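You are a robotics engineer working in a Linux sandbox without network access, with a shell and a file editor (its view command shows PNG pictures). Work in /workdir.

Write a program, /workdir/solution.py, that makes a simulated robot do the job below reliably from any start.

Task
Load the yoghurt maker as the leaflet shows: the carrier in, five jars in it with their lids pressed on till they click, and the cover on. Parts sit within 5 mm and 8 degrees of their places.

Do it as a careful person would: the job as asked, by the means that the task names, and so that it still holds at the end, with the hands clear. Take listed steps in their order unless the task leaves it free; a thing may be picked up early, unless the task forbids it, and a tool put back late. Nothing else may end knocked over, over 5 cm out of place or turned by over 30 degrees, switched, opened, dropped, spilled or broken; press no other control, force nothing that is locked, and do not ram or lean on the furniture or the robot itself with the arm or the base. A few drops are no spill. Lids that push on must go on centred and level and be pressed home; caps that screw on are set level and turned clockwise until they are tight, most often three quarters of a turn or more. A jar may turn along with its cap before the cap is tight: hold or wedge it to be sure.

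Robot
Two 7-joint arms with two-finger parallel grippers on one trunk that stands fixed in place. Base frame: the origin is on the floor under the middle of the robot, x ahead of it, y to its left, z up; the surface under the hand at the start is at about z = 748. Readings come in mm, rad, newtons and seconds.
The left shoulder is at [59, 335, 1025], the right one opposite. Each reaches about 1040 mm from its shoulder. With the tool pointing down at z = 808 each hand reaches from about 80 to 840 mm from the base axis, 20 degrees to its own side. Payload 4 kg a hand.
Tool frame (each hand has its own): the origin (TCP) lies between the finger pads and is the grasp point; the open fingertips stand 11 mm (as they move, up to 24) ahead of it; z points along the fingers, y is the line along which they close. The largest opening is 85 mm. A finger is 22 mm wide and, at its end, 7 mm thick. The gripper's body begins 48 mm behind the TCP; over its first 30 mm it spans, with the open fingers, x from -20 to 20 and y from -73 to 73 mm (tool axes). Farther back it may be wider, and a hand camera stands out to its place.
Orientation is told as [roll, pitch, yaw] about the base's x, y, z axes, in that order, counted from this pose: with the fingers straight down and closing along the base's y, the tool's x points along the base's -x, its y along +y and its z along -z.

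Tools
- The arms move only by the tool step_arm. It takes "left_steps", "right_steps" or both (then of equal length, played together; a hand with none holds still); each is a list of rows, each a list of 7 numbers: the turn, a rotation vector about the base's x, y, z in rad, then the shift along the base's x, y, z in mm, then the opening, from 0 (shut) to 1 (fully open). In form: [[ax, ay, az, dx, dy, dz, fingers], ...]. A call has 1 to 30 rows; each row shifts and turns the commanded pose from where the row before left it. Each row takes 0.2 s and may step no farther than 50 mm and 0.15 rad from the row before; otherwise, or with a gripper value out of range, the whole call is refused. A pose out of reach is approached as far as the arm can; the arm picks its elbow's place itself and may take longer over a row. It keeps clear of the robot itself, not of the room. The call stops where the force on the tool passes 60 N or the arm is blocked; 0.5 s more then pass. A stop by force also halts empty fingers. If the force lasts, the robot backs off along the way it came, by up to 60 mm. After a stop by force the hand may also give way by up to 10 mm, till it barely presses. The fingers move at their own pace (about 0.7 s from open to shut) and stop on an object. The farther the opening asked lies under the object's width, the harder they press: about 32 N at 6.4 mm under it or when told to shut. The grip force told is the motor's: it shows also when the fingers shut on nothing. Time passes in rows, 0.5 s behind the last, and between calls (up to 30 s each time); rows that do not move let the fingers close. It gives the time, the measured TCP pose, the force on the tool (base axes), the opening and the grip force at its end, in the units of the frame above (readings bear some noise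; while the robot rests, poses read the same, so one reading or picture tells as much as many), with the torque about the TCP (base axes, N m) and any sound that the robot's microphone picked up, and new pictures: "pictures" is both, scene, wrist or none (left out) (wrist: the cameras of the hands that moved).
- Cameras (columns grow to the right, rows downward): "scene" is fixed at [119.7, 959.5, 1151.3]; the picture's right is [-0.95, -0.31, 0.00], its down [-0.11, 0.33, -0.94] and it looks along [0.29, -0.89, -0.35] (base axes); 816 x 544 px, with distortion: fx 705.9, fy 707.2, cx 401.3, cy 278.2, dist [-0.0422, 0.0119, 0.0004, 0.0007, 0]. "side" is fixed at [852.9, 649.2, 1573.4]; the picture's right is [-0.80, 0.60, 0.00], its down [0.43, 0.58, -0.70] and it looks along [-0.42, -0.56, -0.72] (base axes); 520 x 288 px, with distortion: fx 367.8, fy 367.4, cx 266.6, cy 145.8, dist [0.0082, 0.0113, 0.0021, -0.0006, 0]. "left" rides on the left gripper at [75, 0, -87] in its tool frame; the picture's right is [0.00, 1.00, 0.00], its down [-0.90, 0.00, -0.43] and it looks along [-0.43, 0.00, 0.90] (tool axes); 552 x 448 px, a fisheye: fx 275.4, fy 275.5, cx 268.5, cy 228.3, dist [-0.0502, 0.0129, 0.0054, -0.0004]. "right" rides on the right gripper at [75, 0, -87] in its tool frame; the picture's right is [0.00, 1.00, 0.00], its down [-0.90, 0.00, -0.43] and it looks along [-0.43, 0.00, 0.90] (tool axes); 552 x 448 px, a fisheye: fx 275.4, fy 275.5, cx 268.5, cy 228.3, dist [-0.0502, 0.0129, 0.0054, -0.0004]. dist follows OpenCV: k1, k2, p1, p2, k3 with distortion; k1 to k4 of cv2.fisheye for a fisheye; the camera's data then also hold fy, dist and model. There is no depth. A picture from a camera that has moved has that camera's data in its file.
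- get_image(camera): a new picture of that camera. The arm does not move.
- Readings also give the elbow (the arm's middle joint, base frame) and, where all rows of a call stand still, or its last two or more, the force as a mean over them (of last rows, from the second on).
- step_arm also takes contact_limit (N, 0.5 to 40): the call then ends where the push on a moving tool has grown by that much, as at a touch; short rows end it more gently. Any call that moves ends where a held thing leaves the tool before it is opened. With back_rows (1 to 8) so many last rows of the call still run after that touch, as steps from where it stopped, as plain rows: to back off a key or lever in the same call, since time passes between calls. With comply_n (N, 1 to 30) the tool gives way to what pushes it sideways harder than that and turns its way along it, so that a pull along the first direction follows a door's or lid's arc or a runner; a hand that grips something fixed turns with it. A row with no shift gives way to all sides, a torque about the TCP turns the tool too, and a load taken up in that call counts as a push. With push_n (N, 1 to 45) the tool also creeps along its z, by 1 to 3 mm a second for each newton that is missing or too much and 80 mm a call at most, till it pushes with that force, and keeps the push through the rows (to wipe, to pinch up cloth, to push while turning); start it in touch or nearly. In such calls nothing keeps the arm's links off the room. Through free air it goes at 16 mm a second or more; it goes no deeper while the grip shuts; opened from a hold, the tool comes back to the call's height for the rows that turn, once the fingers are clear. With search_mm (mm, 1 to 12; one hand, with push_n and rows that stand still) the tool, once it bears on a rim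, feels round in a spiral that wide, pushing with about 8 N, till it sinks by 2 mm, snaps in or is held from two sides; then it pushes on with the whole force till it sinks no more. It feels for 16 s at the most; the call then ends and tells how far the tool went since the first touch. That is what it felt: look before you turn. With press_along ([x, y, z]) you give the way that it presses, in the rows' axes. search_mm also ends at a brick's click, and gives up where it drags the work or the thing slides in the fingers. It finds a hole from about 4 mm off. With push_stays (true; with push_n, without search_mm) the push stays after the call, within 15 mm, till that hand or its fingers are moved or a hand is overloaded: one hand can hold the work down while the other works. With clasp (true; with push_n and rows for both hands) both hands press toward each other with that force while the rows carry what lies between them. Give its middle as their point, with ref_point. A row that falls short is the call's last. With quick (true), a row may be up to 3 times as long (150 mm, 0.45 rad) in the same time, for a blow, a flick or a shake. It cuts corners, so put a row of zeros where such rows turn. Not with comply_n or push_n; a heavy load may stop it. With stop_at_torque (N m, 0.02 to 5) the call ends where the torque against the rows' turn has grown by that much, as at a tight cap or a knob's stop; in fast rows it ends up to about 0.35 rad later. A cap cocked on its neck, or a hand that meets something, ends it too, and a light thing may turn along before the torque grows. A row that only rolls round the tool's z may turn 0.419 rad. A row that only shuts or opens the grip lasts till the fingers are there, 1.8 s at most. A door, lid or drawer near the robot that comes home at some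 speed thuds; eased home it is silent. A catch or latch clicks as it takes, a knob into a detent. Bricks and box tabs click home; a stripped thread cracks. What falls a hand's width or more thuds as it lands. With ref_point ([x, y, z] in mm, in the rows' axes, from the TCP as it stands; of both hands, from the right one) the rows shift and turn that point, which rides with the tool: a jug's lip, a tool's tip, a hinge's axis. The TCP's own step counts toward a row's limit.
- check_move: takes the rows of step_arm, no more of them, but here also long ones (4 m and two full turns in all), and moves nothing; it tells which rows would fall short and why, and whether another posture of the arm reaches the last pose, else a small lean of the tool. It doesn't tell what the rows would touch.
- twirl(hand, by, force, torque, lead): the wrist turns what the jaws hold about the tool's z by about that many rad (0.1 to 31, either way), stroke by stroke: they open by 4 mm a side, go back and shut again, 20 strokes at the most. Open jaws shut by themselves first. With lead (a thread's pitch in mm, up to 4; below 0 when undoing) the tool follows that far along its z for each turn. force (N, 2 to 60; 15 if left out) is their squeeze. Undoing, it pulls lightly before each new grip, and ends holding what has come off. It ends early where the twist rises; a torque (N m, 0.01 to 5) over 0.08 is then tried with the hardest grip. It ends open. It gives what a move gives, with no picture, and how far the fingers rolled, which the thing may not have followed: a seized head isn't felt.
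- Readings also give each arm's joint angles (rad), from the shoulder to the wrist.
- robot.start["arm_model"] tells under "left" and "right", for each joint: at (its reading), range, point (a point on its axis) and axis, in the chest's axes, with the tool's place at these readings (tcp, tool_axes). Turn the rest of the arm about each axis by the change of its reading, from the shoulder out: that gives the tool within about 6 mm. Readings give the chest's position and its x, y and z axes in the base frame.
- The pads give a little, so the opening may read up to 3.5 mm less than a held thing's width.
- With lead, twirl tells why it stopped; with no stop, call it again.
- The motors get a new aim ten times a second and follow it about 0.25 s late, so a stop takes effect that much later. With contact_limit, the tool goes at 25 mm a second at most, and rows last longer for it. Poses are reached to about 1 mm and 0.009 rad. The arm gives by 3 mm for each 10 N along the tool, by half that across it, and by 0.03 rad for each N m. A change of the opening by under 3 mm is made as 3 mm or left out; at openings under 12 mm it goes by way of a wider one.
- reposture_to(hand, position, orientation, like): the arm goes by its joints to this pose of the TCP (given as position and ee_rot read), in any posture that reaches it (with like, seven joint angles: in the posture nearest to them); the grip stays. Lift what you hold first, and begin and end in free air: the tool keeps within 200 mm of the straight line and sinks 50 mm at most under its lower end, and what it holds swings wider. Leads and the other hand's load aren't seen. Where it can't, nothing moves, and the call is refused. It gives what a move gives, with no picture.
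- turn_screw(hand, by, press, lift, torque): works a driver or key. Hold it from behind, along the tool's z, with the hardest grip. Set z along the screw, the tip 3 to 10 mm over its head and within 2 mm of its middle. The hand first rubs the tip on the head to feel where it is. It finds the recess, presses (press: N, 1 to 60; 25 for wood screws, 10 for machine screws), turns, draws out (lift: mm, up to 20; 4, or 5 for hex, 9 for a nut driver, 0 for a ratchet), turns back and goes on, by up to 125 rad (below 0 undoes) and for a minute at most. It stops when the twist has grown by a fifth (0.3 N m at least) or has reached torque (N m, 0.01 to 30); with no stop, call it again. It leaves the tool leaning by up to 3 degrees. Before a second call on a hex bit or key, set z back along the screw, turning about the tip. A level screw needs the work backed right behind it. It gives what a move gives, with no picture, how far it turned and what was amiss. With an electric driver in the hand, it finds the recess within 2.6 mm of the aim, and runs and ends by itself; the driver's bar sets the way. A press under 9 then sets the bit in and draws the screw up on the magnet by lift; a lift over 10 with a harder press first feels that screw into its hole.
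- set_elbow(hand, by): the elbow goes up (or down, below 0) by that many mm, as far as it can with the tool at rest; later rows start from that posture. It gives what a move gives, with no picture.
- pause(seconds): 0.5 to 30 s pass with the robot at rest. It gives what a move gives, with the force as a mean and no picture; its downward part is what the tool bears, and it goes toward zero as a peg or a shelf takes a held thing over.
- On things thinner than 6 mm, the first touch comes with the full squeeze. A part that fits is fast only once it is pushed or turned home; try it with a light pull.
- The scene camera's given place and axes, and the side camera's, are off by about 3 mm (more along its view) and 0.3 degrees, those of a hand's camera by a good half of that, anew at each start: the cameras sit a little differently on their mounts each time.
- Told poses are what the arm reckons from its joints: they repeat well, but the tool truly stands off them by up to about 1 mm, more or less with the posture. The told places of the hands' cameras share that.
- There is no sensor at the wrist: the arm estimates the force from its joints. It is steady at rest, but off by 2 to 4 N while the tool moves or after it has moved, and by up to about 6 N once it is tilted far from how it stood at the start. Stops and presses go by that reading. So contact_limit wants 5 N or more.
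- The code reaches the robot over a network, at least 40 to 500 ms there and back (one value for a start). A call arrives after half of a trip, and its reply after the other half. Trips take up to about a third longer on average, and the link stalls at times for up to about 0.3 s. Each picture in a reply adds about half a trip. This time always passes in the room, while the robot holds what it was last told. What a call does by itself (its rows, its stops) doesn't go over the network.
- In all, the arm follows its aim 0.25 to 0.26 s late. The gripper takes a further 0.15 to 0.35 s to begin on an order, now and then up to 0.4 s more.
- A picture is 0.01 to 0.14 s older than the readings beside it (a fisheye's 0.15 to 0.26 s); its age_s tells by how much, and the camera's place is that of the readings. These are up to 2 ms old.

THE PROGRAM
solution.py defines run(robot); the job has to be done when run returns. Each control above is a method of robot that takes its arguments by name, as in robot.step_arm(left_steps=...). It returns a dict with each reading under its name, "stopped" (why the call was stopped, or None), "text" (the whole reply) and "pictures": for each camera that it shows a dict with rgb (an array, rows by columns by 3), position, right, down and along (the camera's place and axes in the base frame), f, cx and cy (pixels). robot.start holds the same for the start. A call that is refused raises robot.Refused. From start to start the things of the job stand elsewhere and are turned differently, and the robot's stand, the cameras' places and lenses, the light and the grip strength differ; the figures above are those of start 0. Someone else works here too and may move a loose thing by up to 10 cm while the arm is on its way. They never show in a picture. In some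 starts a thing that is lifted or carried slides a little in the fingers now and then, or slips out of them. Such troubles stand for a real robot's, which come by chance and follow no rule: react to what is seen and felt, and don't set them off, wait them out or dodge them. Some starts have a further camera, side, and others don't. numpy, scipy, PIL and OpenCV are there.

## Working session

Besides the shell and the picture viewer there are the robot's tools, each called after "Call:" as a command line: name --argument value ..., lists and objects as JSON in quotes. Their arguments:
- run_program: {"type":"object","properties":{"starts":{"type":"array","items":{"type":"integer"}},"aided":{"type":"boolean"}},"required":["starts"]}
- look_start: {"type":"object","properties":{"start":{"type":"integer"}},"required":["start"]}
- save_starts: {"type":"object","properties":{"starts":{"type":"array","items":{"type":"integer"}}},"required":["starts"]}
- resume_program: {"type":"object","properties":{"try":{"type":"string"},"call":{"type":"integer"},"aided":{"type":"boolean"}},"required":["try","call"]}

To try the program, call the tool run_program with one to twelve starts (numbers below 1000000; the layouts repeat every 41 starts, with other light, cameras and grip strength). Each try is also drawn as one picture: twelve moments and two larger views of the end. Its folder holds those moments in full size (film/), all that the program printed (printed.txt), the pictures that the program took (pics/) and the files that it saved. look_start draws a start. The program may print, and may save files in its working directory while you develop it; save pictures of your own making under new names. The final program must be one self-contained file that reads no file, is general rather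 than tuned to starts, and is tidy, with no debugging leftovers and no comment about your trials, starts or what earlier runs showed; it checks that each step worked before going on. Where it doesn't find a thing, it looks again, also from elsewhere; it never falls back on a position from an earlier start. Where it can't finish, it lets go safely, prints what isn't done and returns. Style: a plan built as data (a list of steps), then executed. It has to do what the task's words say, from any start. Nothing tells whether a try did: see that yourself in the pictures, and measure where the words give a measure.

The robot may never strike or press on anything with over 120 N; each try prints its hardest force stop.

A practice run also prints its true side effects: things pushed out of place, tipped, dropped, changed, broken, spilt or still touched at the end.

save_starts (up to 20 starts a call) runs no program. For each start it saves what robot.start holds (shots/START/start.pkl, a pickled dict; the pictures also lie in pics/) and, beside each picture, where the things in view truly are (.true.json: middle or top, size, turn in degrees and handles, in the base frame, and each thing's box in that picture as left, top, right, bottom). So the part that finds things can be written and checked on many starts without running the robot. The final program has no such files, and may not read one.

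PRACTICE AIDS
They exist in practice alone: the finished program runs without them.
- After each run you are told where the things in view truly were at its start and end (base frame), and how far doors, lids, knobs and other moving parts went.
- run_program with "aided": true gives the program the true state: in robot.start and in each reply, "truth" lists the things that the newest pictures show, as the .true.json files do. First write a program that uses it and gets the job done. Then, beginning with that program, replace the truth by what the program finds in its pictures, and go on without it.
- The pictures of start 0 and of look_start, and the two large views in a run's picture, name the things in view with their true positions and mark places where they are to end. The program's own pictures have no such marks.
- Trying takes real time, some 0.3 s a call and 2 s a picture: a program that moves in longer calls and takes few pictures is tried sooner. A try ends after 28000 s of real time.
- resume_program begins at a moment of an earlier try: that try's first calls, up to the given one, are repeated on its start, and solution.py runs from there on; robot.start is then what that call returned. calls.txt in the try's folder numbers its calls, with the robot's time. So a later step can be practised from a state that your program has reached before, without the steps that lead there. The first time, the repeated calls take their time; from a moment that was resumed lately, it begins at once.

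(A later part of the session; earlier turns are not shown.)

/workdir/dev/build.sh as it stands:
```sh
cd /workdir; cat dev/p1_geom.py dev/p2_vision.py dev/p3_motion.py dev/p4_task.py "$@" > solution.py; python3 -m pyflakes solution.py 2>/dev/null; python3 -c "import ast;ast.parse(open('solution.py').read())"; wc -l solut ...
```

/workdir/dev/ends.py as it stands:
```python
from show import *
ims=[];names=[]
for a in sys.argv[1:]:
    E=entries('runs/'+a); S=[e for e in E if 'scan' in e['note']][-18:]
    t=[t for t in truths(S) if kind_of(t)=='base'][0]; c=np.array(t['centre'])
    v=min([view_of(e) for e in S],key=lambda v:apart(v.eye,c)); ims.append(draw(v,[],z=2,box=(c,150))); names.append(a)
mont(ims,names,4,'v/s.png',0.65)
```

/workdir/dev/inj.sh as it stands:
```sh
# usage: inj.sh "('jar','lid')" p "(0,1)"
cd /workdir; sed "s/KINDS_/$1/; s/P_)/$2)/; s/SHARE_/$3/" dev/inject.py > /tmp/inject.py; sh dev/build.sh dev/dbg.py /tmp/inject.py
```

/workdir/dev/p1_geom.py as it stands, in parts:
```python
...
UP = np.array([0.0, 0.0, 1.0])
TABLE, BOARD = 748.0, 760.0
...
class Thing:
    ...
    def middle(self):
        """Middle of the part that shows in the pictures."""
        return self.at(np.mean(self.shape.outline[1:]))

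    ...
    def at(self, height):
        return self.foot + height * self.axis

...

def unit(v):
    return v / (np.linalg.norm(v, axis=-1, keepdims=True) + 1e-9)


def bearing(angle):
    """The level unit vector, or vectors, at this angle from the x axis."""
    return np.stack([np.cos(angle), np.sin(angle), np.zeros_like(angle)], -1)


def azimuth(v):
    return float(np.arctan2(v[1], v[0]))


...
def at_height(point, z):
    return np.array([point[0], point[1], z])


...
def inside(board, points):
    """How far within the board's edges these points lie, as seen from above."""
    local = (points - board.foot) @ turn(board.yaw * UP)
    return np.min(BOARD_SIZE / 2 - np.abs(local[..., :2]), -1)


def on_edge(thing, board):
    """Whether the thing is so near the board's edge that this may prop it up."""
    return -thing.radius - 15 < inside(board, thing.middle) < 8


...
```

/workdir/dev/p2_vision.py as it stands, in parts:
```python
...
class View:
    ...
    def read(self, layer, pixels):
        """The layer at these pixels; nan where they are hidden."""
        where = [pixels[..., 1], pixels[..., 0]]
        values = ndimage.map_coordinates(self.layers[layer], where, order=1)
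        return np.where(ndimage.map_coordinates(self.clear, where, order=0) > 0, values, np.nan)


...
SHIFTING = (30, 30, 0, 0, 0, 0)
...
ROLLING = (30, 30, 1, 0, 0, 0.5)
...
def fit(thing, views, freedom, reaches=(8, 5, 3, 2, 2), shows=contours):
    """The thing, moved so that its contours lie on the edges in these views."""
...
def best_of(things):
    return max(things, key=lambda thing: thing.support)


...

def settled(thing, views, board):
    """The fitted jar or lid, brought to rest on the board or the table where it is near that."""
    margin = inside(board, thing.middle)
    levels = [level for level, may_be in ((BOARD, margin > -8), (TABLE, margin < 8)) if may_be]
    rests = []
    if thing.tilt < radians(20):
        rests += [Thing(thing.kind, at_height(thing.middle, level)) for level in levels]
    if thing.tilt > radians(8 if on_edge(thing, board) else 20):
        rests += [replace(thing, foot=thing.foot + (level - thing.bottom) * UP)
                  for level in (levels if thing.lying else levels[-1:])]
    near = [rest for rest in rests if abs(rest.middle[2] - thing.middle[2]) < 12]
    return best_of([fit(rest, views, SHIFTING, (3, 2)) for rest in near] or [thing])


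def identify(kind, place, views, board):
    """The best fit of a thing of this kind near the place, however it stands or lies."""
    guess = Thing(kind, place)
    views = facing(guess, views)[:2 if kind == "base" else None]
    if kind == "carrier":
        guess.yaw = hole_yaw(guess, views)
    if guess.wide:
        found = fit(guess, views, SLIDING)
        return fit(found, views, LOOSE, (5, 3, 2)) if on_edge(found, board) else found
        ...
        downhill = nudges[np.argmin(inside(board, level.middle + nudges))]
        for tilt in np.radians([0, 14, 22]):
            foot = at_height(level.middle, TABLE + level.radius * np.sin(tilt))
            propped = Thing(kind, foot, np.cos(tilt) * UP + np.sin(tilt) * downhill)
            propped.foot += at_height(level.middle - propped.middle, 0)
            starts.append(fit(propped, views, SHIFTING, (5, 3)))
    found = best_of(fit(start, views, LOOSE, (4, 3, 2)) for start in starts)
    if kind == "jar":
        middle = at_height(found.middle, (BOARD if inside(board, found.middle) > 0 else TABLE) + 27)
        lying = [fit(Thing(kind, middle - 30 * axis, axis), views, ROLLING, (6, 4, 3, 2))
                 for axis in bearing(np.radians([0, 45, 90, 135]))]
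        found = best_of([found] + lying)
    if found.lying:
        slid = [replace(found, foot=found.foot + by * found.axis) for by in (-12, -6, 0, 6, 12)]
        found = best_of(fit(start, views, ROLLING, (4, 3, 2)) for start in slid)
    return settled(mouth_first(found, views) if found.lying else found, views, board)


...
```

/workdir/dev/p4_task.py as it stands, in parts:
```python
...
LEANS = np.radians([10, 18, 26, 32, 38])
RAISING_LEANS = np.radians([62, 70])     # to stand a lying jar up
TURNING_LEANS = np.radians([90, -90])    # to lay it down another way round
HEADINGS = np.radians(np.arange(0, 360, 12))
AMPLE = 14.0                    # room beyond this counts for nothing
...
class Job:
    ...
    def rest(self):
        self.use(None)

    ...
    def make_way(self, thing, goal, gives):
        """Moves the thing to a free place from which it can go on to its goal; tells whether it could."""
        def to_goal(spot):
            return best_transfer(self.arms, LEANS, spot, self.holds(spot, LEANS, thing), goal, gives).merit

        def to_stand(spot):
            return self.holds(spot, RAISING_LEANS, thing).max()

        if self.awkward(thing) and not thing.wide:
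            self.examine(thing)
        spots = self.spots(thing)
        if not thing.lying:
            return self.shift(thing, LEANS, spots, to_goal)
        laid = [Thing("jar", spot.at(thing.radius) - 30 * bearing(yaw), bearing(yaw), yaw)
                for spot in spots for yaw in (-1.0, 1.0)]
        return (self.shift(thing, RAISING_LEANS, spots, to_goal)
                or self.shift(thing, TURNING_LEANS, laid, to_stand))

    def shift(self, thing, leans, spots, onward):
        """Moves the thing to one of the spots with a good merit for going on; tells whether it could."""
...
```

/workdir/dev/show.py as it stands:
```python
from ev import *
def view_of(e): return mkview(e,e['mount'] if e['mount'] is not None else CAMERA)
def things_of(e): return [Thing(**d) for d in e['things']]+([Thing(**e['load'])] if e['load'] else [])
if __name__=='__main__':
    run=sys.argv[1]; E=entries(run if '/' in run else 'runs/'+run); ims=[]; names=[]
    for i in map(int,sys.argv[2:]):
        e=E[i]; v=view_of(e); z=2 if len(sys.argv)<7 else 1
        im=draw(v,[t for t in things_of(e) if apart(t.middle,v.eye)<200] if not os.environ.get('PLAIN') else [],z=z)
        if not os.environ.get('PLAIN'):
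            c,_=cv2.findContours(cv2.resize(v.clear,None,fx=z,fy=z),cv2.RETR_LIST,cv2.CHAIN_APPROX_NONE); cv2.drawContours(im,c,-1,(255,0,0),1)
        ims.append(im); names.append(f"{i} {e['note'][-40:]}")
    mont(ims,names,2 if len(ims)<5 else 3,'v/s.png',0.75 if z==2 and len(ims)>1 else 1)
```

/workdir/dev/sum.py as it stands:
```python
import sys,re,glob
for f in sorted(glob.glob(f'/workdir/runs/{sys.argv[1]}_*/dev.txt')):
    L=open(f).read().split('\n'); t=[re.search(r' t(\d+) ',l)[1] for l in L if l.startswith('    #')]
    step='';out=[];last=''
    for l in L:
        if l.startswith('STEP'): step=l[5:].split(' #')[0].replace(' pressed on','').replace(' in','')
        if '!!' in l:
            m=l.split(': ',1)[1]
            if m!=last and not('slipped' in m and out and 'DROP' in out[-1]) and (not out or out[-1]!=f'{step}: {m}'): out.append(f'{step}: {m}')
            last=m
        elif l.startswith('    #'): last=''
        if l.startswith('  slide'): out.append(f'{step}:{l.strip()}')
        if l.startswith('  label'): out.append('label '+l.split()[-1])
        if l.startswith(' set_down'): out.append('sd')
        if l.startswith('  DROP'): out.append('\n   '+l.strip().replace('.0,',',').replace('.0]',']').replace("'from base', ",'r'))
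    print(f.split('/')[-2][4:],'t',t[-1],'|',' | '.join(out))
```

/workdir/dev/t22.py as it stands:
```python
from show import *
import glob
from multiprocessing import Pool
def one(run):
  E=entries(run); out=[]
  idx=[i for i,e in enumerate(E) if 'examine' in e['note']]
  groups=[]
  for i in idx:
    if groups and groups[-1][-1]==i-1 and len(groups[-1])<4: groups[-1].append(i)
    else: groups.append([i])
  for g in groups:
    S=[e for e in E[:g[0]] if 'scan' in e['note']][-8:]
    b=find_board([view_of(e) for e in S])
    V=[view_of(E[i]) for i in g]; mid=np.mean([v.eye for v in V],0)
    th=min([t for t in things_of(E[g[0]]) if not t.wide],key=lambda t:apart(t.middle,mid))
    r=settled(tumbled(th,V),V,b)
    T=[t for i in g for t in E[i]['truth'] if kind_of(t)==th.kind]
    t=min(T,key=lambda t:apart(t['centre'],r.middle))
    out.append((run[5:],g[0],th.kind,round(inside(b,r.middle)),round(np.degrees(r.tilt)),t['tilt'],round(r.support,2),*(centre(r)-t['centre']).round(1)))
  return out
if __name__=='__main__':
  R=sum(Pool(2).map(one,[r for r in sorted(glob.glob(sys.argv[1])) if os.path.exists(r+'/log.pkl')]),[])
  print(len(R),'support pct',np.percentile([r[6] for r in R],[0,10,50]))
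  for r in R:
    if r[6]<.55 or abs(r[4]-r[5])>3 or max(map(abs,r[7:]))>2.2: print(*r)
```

```bash
cd /workdir && python3 - <<'EOF'
def sub(path, pairs):
    s=open(path).read()
    for a,b in pairs:
        assert s.count(a)==1,(path,a,s.count(a))
        s=s.replace(a,b)
    open(path,'w').write(s)
sub('dev/p2_vision.py',[
('''    if thing.tilt > radians(8 if on_edge(thing, board) else 20):
        rests += [replace(thing, foot=thing.foot + (level - thing.bottom) * UP)
                  for level in (levels if thing.lying else levels[-1:])]
''','''    if thing.tilt > radians(75):
        rests += [laid_jar(at_height(thing.middle, level), azimuth(thing.axis)) for level in levels]
    if thing.tilt > radians(8 if on_edge(thing, board) else 20) and (thing.tilt < radians(75) or on_edge(thing, board)):
        rests += [replace(thing, foot=thing.foot + (levels[-1] - thing.bottom) * UP)]
'''),
('''        middle = at_height(found.middle, (BOARD if inside(board, found.middle) > 0 else TABLE) + 27)
        lying = [fit(Thing(kind, middle - 30 * axis, axis), views, ROLLING, (6, 4, 3, 2))
                 for axis in bearing(np.radians([0, 45, 90, 135]))]
''','''        below = at_height(found.middle, BOARD if inside(board, found.middle) > 0 else TABLE)
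        lying = [fit(laid_jar(below, yaw), views, ROLLING, (6, 4, 3, 2)) for yaw in np.arange(4) * np.pi / 4]
'''),
])
s=open('dev/p2_vision.py').read()
a=s.index('def settled'); b=s.index('def identify')
s=s[:a]+'''def settled(thing, views, board):
    """The fitted jar or lid, brought to rest on the board or the table where it is near that."""
    margin, tilt = inside(board, thing.middle), np.degrees(thing.tilt)
    floors = [at_height(thing.middle, z) for z, may_be in ((BOARD, margin > -8), (TABLE, margin < 8)) if may_be]
    rests = []
    if tilt < 20:
        rests += [Thing(thing.kind, floor) for floor in floors]
    if tilt > 75 and thing.kind == "jar":
        rests += [laid_jar(floor, azimuth(thing.axis)) for floor in floors]
    if tilt > 8 and on_edge(thing, board) or not rests:
        rests.append(replace(thing, foot=thing.foot + (floors[-1][2] - thing.bottom) * UP))
    near = [rest for rest in rests if abs(rest.middle[2] - thing.middle[2]) < 12]
    return best_of([fit(rest, views, SHIFTING, (3, 2)) for rest in near] or [thing])


'''+s[b:]
open('dev/p2_vision.py','w').write(s)
sub('dev/p1_geom.py',[
('''def unit(v):
''','''def laid_jar(place, yaw):
    """A jar that lies on this place with its mouth toward the yaw."""
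    jar = Thing("jar", place, bearing(yaw), yaw)
    return replace(jar, foot=2 * place - jar.middle + jar.radius * UP)


def unit(v):
'''),
])
sub('dev/p4_task.py',[
('''RAISING_LEANS = np.radians([62, 70])     # to stand a lying jar up
TURNING_LEANS = np.radians([90, -90])    # to lay it down another way round
''','''RAISING_LEANS = np.radians([62, 70, -42, -48])   # to stand a lying jar up
TURNING_LEANS = np.radians([90, -90])            # to lay it down another way round
'''),
('''        if not thing.lying:
            return self.shift(thing, LEANS, spots, to_goal)
        laid = [Thing("jar", spot.at(thing.radius) - 30 * bearing(yaw), bearing(yaw), yaw)
                for spot in spots for yaw in (-1.0, 1.0)]
        return (self.shift(thing, RAISING_LEANS, spots, to_goal)
                or self.shift(thing, TURNING_LEANS, laid, to_stand))
''','''        ways = [] if thing.lying else [(LEANS, spots, to_goal)]
        if thing.kind == "jar" and thing.tilt > radians(25):
            laid = [laid_jar(spot.foot, 0.0) for spot in spots if inside(self.board, spot.foot) > 70]
            ways += [(RAISING_LEANS, spots, to_goal), (TURNING_LEANS, laid, to_stand)]
        return any(self.shift(thing, *way) for way in ways)
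'''),
])
EOF
python3 dev/t22.py 'runs/01[0-3]_*' 2>&1 | tail -8 | cut -c1-150; cat dev/t14.py | head -30; sh dev/inj.sh "('jar','lid')" 0.3 "(0.3,1.0)"
```

```text
84 support pct [0.5  0.59 0.67]
011_start7 49 jar 4 0 0 0.54 -1.1 0.1 0.0
012_start19 39 jar -57 90 90 0.51 1.4 -0.2 1.0
012_start3 44 jar 8 0 0 0.5 -0.5 0.1 0.0
# first survey of each run against the truth
from show import *
import glob
from multiprocessing import Pool
def one(run):
  E=entries(run); S=[]
  for e in E:
    if 'scan' in e['note']: S.append(e)
    elif S: break
  S=S[:8]; ms={h:camera_mount([dict(x['pic'],rgb=rgb(x)) for x in S if x['cam']==h],toolof([x for x in S if x['cam']==h][-1]['state'],h)) for h in HANDS}
  V=[mkview(e,ms[e['cam']]) for e in S]; T=truths(S); b=find_board(V); others=[]; out=[]
  for k,n in (('base',1),*COUNT.items()):
    F=find(k,n,V,b,others); others+=F
    if len(F)<n: out.append((run[5:],k,'MISSING',n-len(F)))
    for f in F:
      t=min([t for t in T if kind_of(t)==k],key=lambda t:np.linalg.norm(centre(f)-t['centre'])); d=centre(f)-t['centre']
      out.append((run[5:],k,round(inside(b,f.middle)),round(np.degrees(f.tilt)),t['tilt'],round(f.support,2),*d.round(1)))
  return out
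if __name__=='__main__':
  R=sum(Pool(2).map(one,sorted(glob.glob(sys.argv[1]))),[])
  for k in SHAPES:
    s=[r[5] for r in R if r[1]==k and len(r)>4]
    if s: print(k,len(s),np.percentile(s,[0,10,50]).round(2))
  for r in R:
    if len(r)==4 or r[5]<.52 or abs(r[3]-r[4])>5 or max(map(abs,r[6:]))>4: print(*r)
1381 solution.py
```

```bash
cd /workdir && time python3 dev/t14.py 'runs/01[0-3]_*' 2>&1 | tail -16 | cut -c1-150
```

```text
base 34 [0.6  0.64 0.79]
carrier 34 [0.73 0.79 0.83]
jar 169 [0.51 0.59 0.67]
lid 170 [0.61 0.7  0.81]
cover 34 [0.69 0.71 0.76]
012_start16 jar -2 12 0 0.65 0.8 6.4 -7.2
013_start29 jar -27 15 15 0.51 -1.2 -0.2 1.0
013_start29 lid -28 0 13 0.61 -0.3 -0.4 -6.5
013_start30 jar MISSING 1
real	0m52.558s
user	1m30.792s
sys	0m2.889s
```

Call:
run_program --starts '[31,32,33,34,35,36]' --aided true

```text
start 31: the program ran to its end; ended at 1035 s after 478 calls; force stops 0; side effects: yoghurt jar broken; spilled 79 ml or g; something was spilt; picture: runs/014_start31/film.png
truly, at the start (base frame, mm): yoghurt maker base middle [693.0, 65.0, 789.0], turned -91.0 degrees; jar carrier middle [699.0, -215.0, 785.0], turned 25.0 degrees; yoghurt jar middle [513.0, 548.0, 774.0], turned -4.0 degrees; yoghurt jar middle [519.0, 186.0, 794.0], turned 15.0 degrees; yoghurt jar middle [515.0, 388.0, 794.0], turned -31.0 degrees; yoghurt jar middle [484.0, 30.0, 794.0], turned 136.0 degrees; yoghurt jar middle [522.0, 108.0, 794.0], turned -91.0 degrees; maker cover middle [697.0, 330.0, 801.0], turned -91.0 degrees; yoghurt lid middle [500.0, -139.0, 767.0], turned 112.0 degrees; yoghurt lid middle [519.0, -57.0, 767.0], turned -91.0 degrees; yoghurt lid middle [481.0, -386.0, 755.0], turned -149.0 degrees; yoghurt lid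 middle [516.0, -223.0, 767.0], turned -91.0 degrees; yoghurt lid middle [515.0, -306.0, 767.0], turned -91.0 degrees; bamboo board middle [643.0, 66.0, 754.0], turned -91.0 degrees
truly, at the end (base frame, mm): yoghurt maker base middle [693.0, 65.0, 789.0], turned -91.0 degrees; jar carrier middle [694.0, 66.0, 827.0], turned 52.0 degrees; yoghurt jar middle [673.0, 7.0, 816.0], turned -50.0 degrees; yoghurt jar middle [744.0, 100.0, 816.0], turned 85.0 degrees; yoghurt jar middle [-8457.0, 1574.0, -59975.0], turned -56.0 degrees; yoghurt jar middle [678.0, 126.0, 816.0], turned 44.0 degrees; yoghurt jar middle [742.0, 28.0, 816.0], turned -141.0 degrees; maker cover middle [697.0, 330.0, 801.0], turned -91.0 degrees; yoghurt lid middle [500.0, -139.0, 767.0], turned 112.0 degrees; yoghurt lid middle [519.0, -57.0, 767.0], turned -91.0 degrees; yoghurt lid middle [481.0, -386.0, 755.0], turned -149.0 degrees; yoghurt lid middle [516.0, -223.0, 767.0], turned -91.0 degrees; yoghurt lid middle [515.0, -306.0, 767.0], turned -91.0 degrees
jar 1 in: it slipped out of the fingers
jar 2 in: it slipped out of the fingers
jar 5 in: no jar is in sight
jar 5 in: no jar is in sight
jar 5 in: no jar is in sight
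jar 5 in: no jar is in sight
jar 5 in: no jar is in sight
jar 5 in: no jar is in sight
Not done: jar 5 in; lid 1 pressed on; lid 2 pressed on; lid 3 pressed on; lid 4 pressed on; lid 5 pressed on; cover on; hands clear

start 32: the program ran to its end; ended at 1848 s after 1072 calls; force stops 0; side effects: none; picture: runs/014_start32/film.png
truly, at the start (base frame, mm): yoghurt maker base middle [635.0, 76.0, 789.0], turned -91.0 degrees; jar carrier middle [650.0, -222.0, 785.0], turned -172.0 degrees; yoghurt jar middle [461.0, 561.0, 775.0], turned 5.0 degrees; yoghurt jar middle [469.0, 368.0, 794.0], turned -91.0 degrees; yoghurt jar middle [431.0, 285.0, 794.0], turned -171.0 degrees; yoghurt jar middle [465.0, 202.0, 794.0], turned -91.0 degrees; yoghurt jar middle [463.0, 119.0, 794.0], turned -91.0 degrees; maker cover middle [640.0, 341.0, 801.0], turned -91.0 degrees; yoghurt lid middle [462.0, 37.0, 767.0], turned -91.0 degrees; yoghurt lid middle [460.0, -46.0, 767.0], turned -91.0 degrees; yoghurt lid middle [458.0, -129.0, 767.0], turned -91.0 degrees; yoghurt lid middle [484.0, -250.0, 767.0], turned -22.0 degrees; yoghurt lid middle [475.0, -368.0, 762.0], turned 6.0 degrees; bamboo board middle [585.0, 77.0, 754.0], turned -91.0 degrees
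truly, at the end (base frame, mm): yoghurt maker base middle [635.0, 76.0, 789.0], turned -91.0 degrees; jar carrier middle [635.0, 76.0, 827.0], turned -163.0 degrees; yoghurt jar middle [574.0, 76.0, 816.0], turned -7.0 degrees; yoghurt jar middle [685.0, 40.0, 816.0], turned 156.0 degrees; yoghurt jar middle [618.0, 135.0, 816.0], turned 82.0 degrees; yoghurt jar middle [617.0, 16.0, 816.0], turned -80.0 degrees; yoghurt jar middle [684.0, 112.0, 816.0], turned 0.0 degrees; maker cover middle [625.0, 393.0, 801.0], turned -92.0 degrees; yoghurt lid middle [617.0, 16.0, 848.0], turned -32.0 degrees; yoghurt lid middle [488.0, -14.0, 767.0], turned 178.0 degrees; yoghurt lid middle [684.0, 112.0, 848.0], turned 0.0 degrees; yoghurt lid middle [685.0, 40.0, 848.0], turned -10.0 degrees; yoghurt lid middle [475.0, -369.0, 761.0], turned 6.0 degrees
jar 1 in: it slipped out of the fingers
lid 3 pressed on: it slipped out of the fingers
lid 3 pressed on: the lid does not go into its place
lid 3 pressed on: the lid does not go into its place
lid 4 pressed on: the lid does not go into its place
lid 4 pressed on: the lid does not go into its place
lid 4 pressed on: the lid does not go into its place
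lid 4 pressed on: the lid does not go into its place
lid 4 pressed on: the lid does not go into its place
lid 4 pressed on: the lid does not go into its place
Not done: lid 4 pressed on; lid 5 pressed on; cover on; hands clear

start 33: the program ran to its end; ended at 1856 s after 869 calls; force stops 0; side effects: none; picture: runs/014_start33/film.png
truly, at the start (base frame, mm): yoghurt maker base middle [600.0, 64.0, 789.0], turned -89.0 degrees; jar carrier middle [607.0, -191.0, 785.0], turned -89.0 degrees; yoghurt jar middle [451.0, 547.0, 775.0], turned 174.0 degrees; yoghurt jar middle [382.0, 341.0, 794.0], turned 164.0 degrees; yoghurt jar middle [425.0, 268.0, 794.0], turned -89.0 degrees; yoghurt jar middle [426.0, 185.0, 794.0], turned -89.0 degrees; yoghurt jar middle [427.0, 102.0, 794.0], turned -89.0 degrees; maker cover middle [597.0, 329.0, 801.0], turned -89.0 degrees; yoghurt lid middle [411.0, 28.0, 767.0], turned -10.0 degrees; yoghurt lid middle [429.0, -63.0, 767.0], turned -89.0 degrees; yoghurt lid middle [430.0, -146.0, 767.0], turned -89.0 degrees; yoghurt lid middle [404.0, -301.0, 767.0], turned -34.0 degrees; yoghurt lid middle [507.0, -338.0, 767.0], turned 98.0 degrees; bamboo board middle [550.0, 63.0, 754.0], turned -89.0 degrees
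truly, at the end (base frame, mm): yoghurt maker base middle [600.0, 64.0, 789.0], turned -89.0 degrees; jar carrier middle [602.0, 63.0, 827.0], turned -92.0 degrees; yoghurt jar middle [538.0, 66.0, 816.0], turned 130.0 degrees; yoghurt jar middle [586.0, 123.0, 816.0], turned 176.0 degrees; yoghurt jar middle [579.0, 6.0, 816.0], turned -133.0 degrees; yoghurt jar middle [649.0, 25.0, 816.0], turned -77.0 degrees; yoghurt jar middle [652.0, 99.0, 816.0], turned 11.0 degrees; maker cover middle [597.0, 329.0, 801.0], turned -89.0 degrees; yoghurt lid middle [649.0, 25.0, 848.0], turned 13.0 degrees; yoghurt lid middle [579.0, 6.0, 848.0], turned -113.0 degrees; yoghurt lid middle [565.0, 61.0, 857.0], turned 85.0 degrees; yoghurt lid middle [404.0, -301.0, 767.0], turned -34.0 degrees; yoghurt lid middle [652.0, 99.0, 848.0], turned 106.0 degrees
jar 5 in: it slipped out of the fingers
lid 3 pressed on: it slipped out of the fingers
lid 4 pressed on: the lid does not go into its place
lid 4 pressed on: the lid does not go into its place
lid 4 pressed on: the lid does not go into its place
lid 4 pressed on: the lid does not go into its place
lid 4 pressed on: the lid does not go into its place
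lid 4 pressed on: it slipped out of the fingers
Not done: lid 4 pressed on; lid 5 pressed on; cover on; hands clear

start 34: the program ran to its end; ended at 918 s after 438 calls; force stops 0; side effects: none; picture: runs/014_start34/film.png
truly, at the start (base frame, mm): yoghurt maker base middle [653.0, 140.0, 789.0], turned -90.0 degrees; jar carrier middle [658.0, -115.0, 785.0], turned -90.0 degrees; yoghurt jar middle [481.0, 512.0, 794.0], turned -90.0 degrees; yoghurt jar middle [481.0, 429.0, 794.0], turned -90.0 degrees; yoghurt jar middle [476.0, 357.0, 794.0], turned -12.0 degrees; yoghurt jar middle [481.0, 263.0, 794.0], turned -90.0 degrees; yoghurt jar middle [481.0, 180.0, 794.0], turned -90.0 degrees; maker cover middle [653.0, 405.0, 801.0], turned -90.0 degrees; yoghurt lid middle [481.0, 98.0, 767.0], turned -90.0 degrees; yoghurt lid middle [481.0, 15.0, 767.0], turned -90.0 degrees; yoghurt lid middle [456.0, -65.0, 767.0], turned 4.0 degrees; yoghurt lid middle [517.0, -156.0, 767.0], turned 1.0 degrees; yoghurt lid middle [506.0, -314.0, 755.0], turned 22.0 degrees; bamboo board middle [603.0, 140.0, 754.0], turned -90.0 degrees
truly, at the end (base frame, mm): yoghurt maker base middle [653.0, 140.0, 789.0], turned -90.0 degrees; jar carrier middle [653.0, 140.0, 827.0], turned -90.0 degrees; yoghurt jar middle [704.0, 104.0, 816.0], turned -173.0 degrees; yoghurt jar middle [702.0, 176.0, 816.0], turned -101.0 degrees; yoghurt jar middle [591.0, 141.0, 816.0], turned -72.0 degrees; yoghurt jar middle [634.0, 82.0, 816.0], turned -89.0 degrees; yoghurt jar middle [635.0, 199.0, 816.0], turned -161.0 degrees; maker cover middle [653.0, 405.0, 801.0], turned -90.0 degrees; yoghurt lid middle [481.0, 98.0, 767.0], turned -90.0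 degrees; yoghurt lid middle [481.0, 15.0, 767.0], turned -90.0 degrees; yoghurt lid middle [456.0, -65.0, 767.0], turned 4.0 degrees; yoghurt lid middle [683.0, 53.0, 824.0], turned 76.0 degrees; yoghurt lid middle [506.0, -314.0, 755.0], turned 22.0 degrees
jar 4 in: it slipped out of the fingers
lid 1 pressed on: it slipped out of the fingers
lid 1 pressed on: there is no way to hold the lid
lid 1 pressed on: there is no way to hold the lid
lid 1 pressed on: there is no way to hold the lid
lid 1 pressed on: there is no way to hold the lid
lid 1 pressed on: there is no way to hold the lid
Not done: lid 1 pressed on; lid 2 pressed on; lid 3 pressed on; lid 4 pressed on; lid 5 pressed on; cover on; hands clear

start 35: the program ran to its end; ended at 1083 s after 642 calls; force stops 0; side effects: none; picture: runs/014_start35/film.png
truly, at the start (base frame, mm): yoghurt maker base middle [591.0, 90.0, 789.0], turned -91.0 degrees; jar carrier middle [593.0, -165.0, 785.0], turned -91.0 degrees; yoghurt jar middle [523.0, 533.0, 788.0], turned -60.0 degrees; yoghurt jar middle [431.0, 365.0, 794.0], turned -34.0 degrees; yoghurt jar middle [394.0, 534.0, 788.0], turned 46.0 degrees; yoghurt jar middle [386.0, 229.0, 794.0], turned 3.0 degrees; yoghurt jar middle [419.0, 132.0, 794.0], turned -91.0 degrees; maker cover middle [594.0, 355.0, 801.0], turned -91.0 degrees; yoghurt lid middle [418.0, 50.0, 767.0], turned -91.0 degrees; yoghurt lid middle [417.0, -33.0, 767.0], turned -91.0 degrees; yoghurt lid middle [372.0, -117.0, 767.0], turned 38.0 degrees; yoghurt lid middle [450.0, -207.0, 767.0], turned -98.0 degrees; yoghurt lid middle [417.0, -342.0, 764.0], turned -71.0 degrees; bamboo board middle [541.0, 90.0, 754.0], turned -91.0 degrees
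truly, at the end (base frame, mm): yoghurt maker base middle [611.0, 123.0, 789.0], turned -92.0 degrees; jar carrier middle [612.0, 123.0, 827.0], turned -92.0 degrees; yoghurt jar middle [500.0, 205.0, 787.0], turned 144.0 degrees; yoghurt jar middle [664.0, 158.0, 816.0], turned 47.0 degrees; yoghurt jar middle [596.0, 182.0, 816.0], turned -10.0 degrees; yoghurt jar middle [662.0, 86.0, 816.0], turned 38.0 degrees; yoghurt jar middle [593.0, 65.0, 816.0], turned -42.0 degrees; maker cover middle [594.0, 355.0, 801.0], turned -91.0 degrees; yoghurt lid middle [418.0, 50.0, 767.0], turned -91.0 degrees; yoghurt lid middle [417.0, -33.0, 767.0], turned -91.0 degrees; yoghurt lid middle [372.0, -117.0, 767.0], turned 38.0 degrees; yoghurt lid middle [450.0, -207.0, 767.0], turned -98.0 degrees; yoghurt lid middle [417.0, -342.0, 764.0], turned -71.0 degrees
carrier in: the base is not where it was
jar 1 in: it slipped out of the fingers
jar 3 in: it slipped out of the fingers
jar 3 in: it slipped out of the fingers
jar 4 in: the jar is not where it was
jar 4 in: the jar is not where it was
jar 5 in: there is no way to hold the jar
jar 5 in: there is no way to hold the jar
jar 5 in: there is no way to hold the jar
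jar 5 in: the jar is not where it was
jar 5 in: there is no way to hold the jar
jar 5 in: there is no way to hold the jar
Not done: jar 5 in; lid 1 pressed on; lid 2 pressed on; lid 3 pressed on; lid 4 pressed on; lid 5 pressed on; cover on; hands clear

start 36: the program ran to its end; ended at 628 s after 358 calls; force stops 0; side effects: none; picture: runs/014_start36/film.png
truly, at the start (base frame, mm): yoghurt maker base middle [594.0, 143.0, 789.0], turned -88.0 degrees; jar carrier middle [608.0, -112.0, 785.0], turned -88.0 degrees; yoghurt jar middle [378.0, 581.0, 788.0], turned -30.0 degrees; yoghurt jar middle [475.0, 627.0, 774.0], turned 4.0 degrees; yoghurt jar middle [392.0, 422.0, 794.0], turned 69.0 degrees; yoghurt jar middle [408.0, 252.0, 794.0], turned -112.0 degrees; yoghurt jar middle [421.0, 177.0, 794.0], turned -88.0 degrees; maker cover middle [585.0, 408.0, 801.0], turned -88.0 degrees; yoghurt lid middle [424.0, 95.0, 767.0], turned -88.0 degrees; yoghurt lid middle [427.0, 12.0, 767.0], turned -88.0 degrees; yoghurt lid middle [395.0, -242.0, 767.0], turned 163.0 degrees; yoghurt lid middle [389.0, -156.0, 767.0], turned -4.0 degrees; yoghurt lid middle [508.0, -288.0, 765.0], turned 148.0 degrees; bamboo board middle [544.0, 141.0, 754.0], turned -88.0 degrees
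truly, at the end (base frame, mm): yoghurt maker base middle [594.0, 143.0, 789.0], turned -88.0 degrees; jar carrier middle [596.0, 141.0, 827.0], turned -88.0 degrees; yoghurt jar middle [378.0, 581.0, 788.0], turned -31.0 degrees; yoghurt jar middle [475.0, 627.0, 774.0], turned 4.0 degrees; yoghurt jar middle [392.0, 422.0, 794.0], turned 69.0 degrees; yoghurt jar middle [656.0, 176.0, 827.0], turned 25.0 degrees; yoghurt jar middle [647.0, 107.0, 816.0], turned -50.0 degrees; maker cover middle [585.0, 408.0, 801.0], turned -88.0 degrees; yoghurt lid middle [424.0, 95.0, 767.0], turned -88.0 degrees; yoghurt lid middle [427.0, 12.0, 767.0], turned -88.0 degrees; yoghurt lid middle [395.0, -242.0, 767.0], turned 163.0 degrees; yoghurt lid middle [389.0, -156.0, 767.0], turned -4.0 degrees; yoghurt lid middle [508.0, -288.0, 765.0], turned 148.0 degrees
jar 2 in: it slipped out of the fingers
jar 2 in: there is no way to hold the jar
jar 2 in: there is no way to hold the jar
jar 2 in: there is no way to hold the jar
jar 2 in: there is no way to hold the jar
jar 2 in: there is no way to hold the jar
Not done: jar 2 in; jar 3 in; jar 4 in; jar 5 in; lid 1 pressed on; lid 2 pressed on; lid 3 pressed on; lid 4 pressed on; lid 5 pressed on; cover on; hands clear
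```

```bash
cd /workdir && python3 dev/sum.py 014 | cut -c1-330; python3 dev/ends.py 014_start32 014_start33 014_start34 014_start35 014_start36 014_start31
```

```text
start31 t 1035 | label -1.0 | 
   DROP jar share 0.54 ([-8457, 1574, -59975], 43, r9272) | 
   DROP jar share 0.42 ([559, 30, 794], 0, r137) | sd
start32 t 1848 | label 1.0 | jar 1: it slipped out of the fingers | sd | 
   DROP lid share 0.59 ([489, -15, 767], 180, r172) | lid 3:slide -3.0 | lid 3:slide -2.9 | lid 3:slide -3.0 | lid 3:slide -3.0 | lid 3:slide -3.1 | lid 3:slide -3.0 | lid 3:slide -2.9 | lid 3: the lid does not go into its place | sd | lid 3:slide -1.8 | lid 3:slide -2.2 | lid 3:slide -1.9 | lid 3:slide -1.9 | lid 3:slide -2.1 |
start33 t 1855 | label -1.0 | sd | sd | 
   DROP jar share 0.34 ([498, 158, 794], 0, r139) | 
   DROP lid share 0.83 ([529, -92, 767], 180, r172) | lid 4:slide -2.2 | lid 4:slide -2.1 | lid 4:slide -2.5 | lid 4:slide -2.7 | lid 4:slide -2.4 | lid 4:slide -2.4 | lid 4:slide -1.9 | lid 4: the lid does not go into its place | sd | lid 4:slide -1.6 | lid 4:slide -1.5 | lid 4:slide -1.6 | lid 4:slide -1.8 | lid 4:slide -1.2 |
   DROP lid share 0.86 ([565, 61, 857], 159, r35)
start34 t 918 | label 1.0 | jar 4: it slipped out of the fingers | 
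   DROP lid share 0.87 ([683, 53, 824], 157, r93)
start35 t 1083 | label 1.0 | label 1.0 | 
   DROP jar share 0.32 ([457, 116, 787], 90, r155) | sd | 
   DROP jar share 0.64 ([500, 205, 787], 90, r139) | sd | jar 4: the jar is not where it was | sd | jar 5: the jar is not where it was
start36 t 628 | label -0.0 | 
   DROP jar share 0.97 ([656, 176, 827], 53, r71)
```

View /workdir/v/s.png

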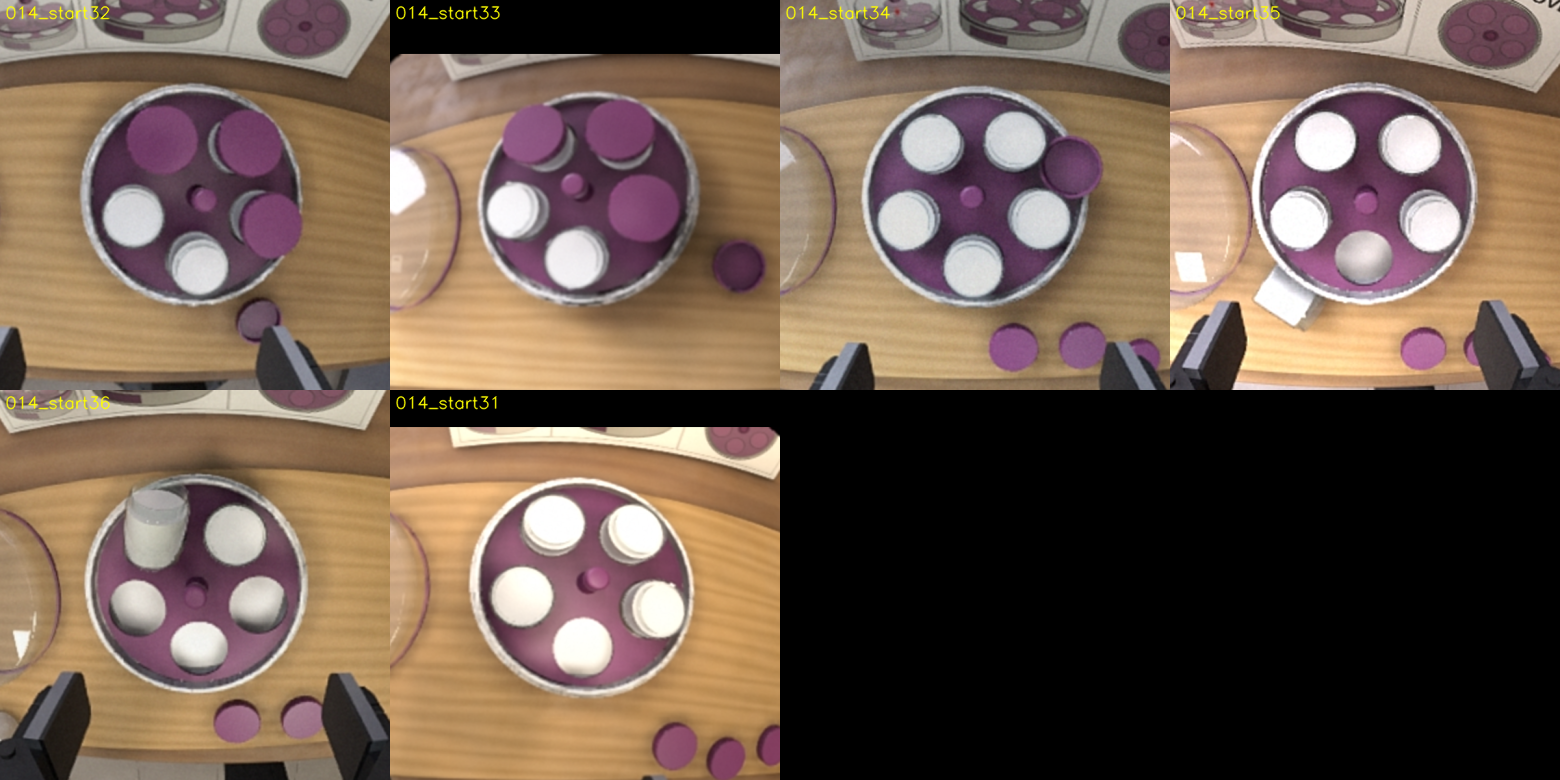

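```bash
cd /workdir && sh dev/build.sh dev/dbg.py && cat > dev/slips.py <<'EOF'
import glob,re,sys
for f in sorted(glob.glob(f'runs/{sys.argv[1]}_*/dev.txt')):
    L=open(f).read().split('\n')
    for i,l in enumerate(L):
        if '!! note: it slipped' in l and not any('DROP' in x for x in L[i-2:i]):
            j=max(k for k in range(i) if L[k].startswith(' take'))
            calls=[x for x in L[j:i] if x.startswith('    #')]
            g=[k for k,x in enumerate(calls) if float(re.search(r'gap ([\d.-]+)',x)[1])<58 and k>2][0]
            P=[re.search(r'\[([-\d. ]+)\]',x)[1] for x in calls[g:]]
            print(f.split('/')[1],L[j].split()[1],'calls after grip',len(P)-1,' -> '.join(' '.join(str(round(float(v))) for v in p.split()) for p in P), calls[-1].split(']')[-1].strip()[:70])
EOF
python3 dev/slips.py '0*'
```

```text
1360 solution.py
011_start0 lid calls after grip 1 368 23 785 -> 368 23 888 stopped in row 4 (right hand): the held thing left the tool
011_start10 jar calls after grip 1 374 206 821 -> 374 206 936 stopped in row 5 (right hand): the held thing left the tool
011_start8 jar calls after grip 1 427 398 821 -> 427 398 937 stopped in row 5 (left hand): the held thing left the tool thud
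012_start14 jar calls after grip 1 417 288 820 -> 417 288 945 stopped in row 6 (left hand): the held thing left the tool
012_start14 jar calls after grip 1 417 442 820 -> 417 442 941 stopped in row 5 (left hand): the held thing left the tool
012_start18 lid calls after grip 2 506 -313 784 -> 507 -313 910 -> 559 -157 909 stopped in row 6 (left hand): the held thing left the tool thud
012_start20 cover calls after grip 3 628 271 848 -> 628 272 849 -> 628 271 849 -> 628 272 937 stopped in row 4 (left hand): the held thing left the tool
013_start23 jar calls after grip 1 349 306 820 -> 349 307 934 stopped in row 5 (left hand): the held thing left the tool
013_start25 jar calls after grip 1 521 307 822 -> 520 306 922 stopped in row 5 (right hand): the held thing left the tool
014_start32 jar calls after grip 1 463 120 821 -> 463 120 915 stopped in row 4 (left hand): the held thing left the tool
014_start34 jar calls after grip 1 474 358 821 -> 474 357 916 stopped in row 4 (left hand): the held thing left the tool
014_start35 jar calls after grip 1 394 543 815 -> 394 542 932 stopped in row 5 (left hand): the held thing left the tool
```

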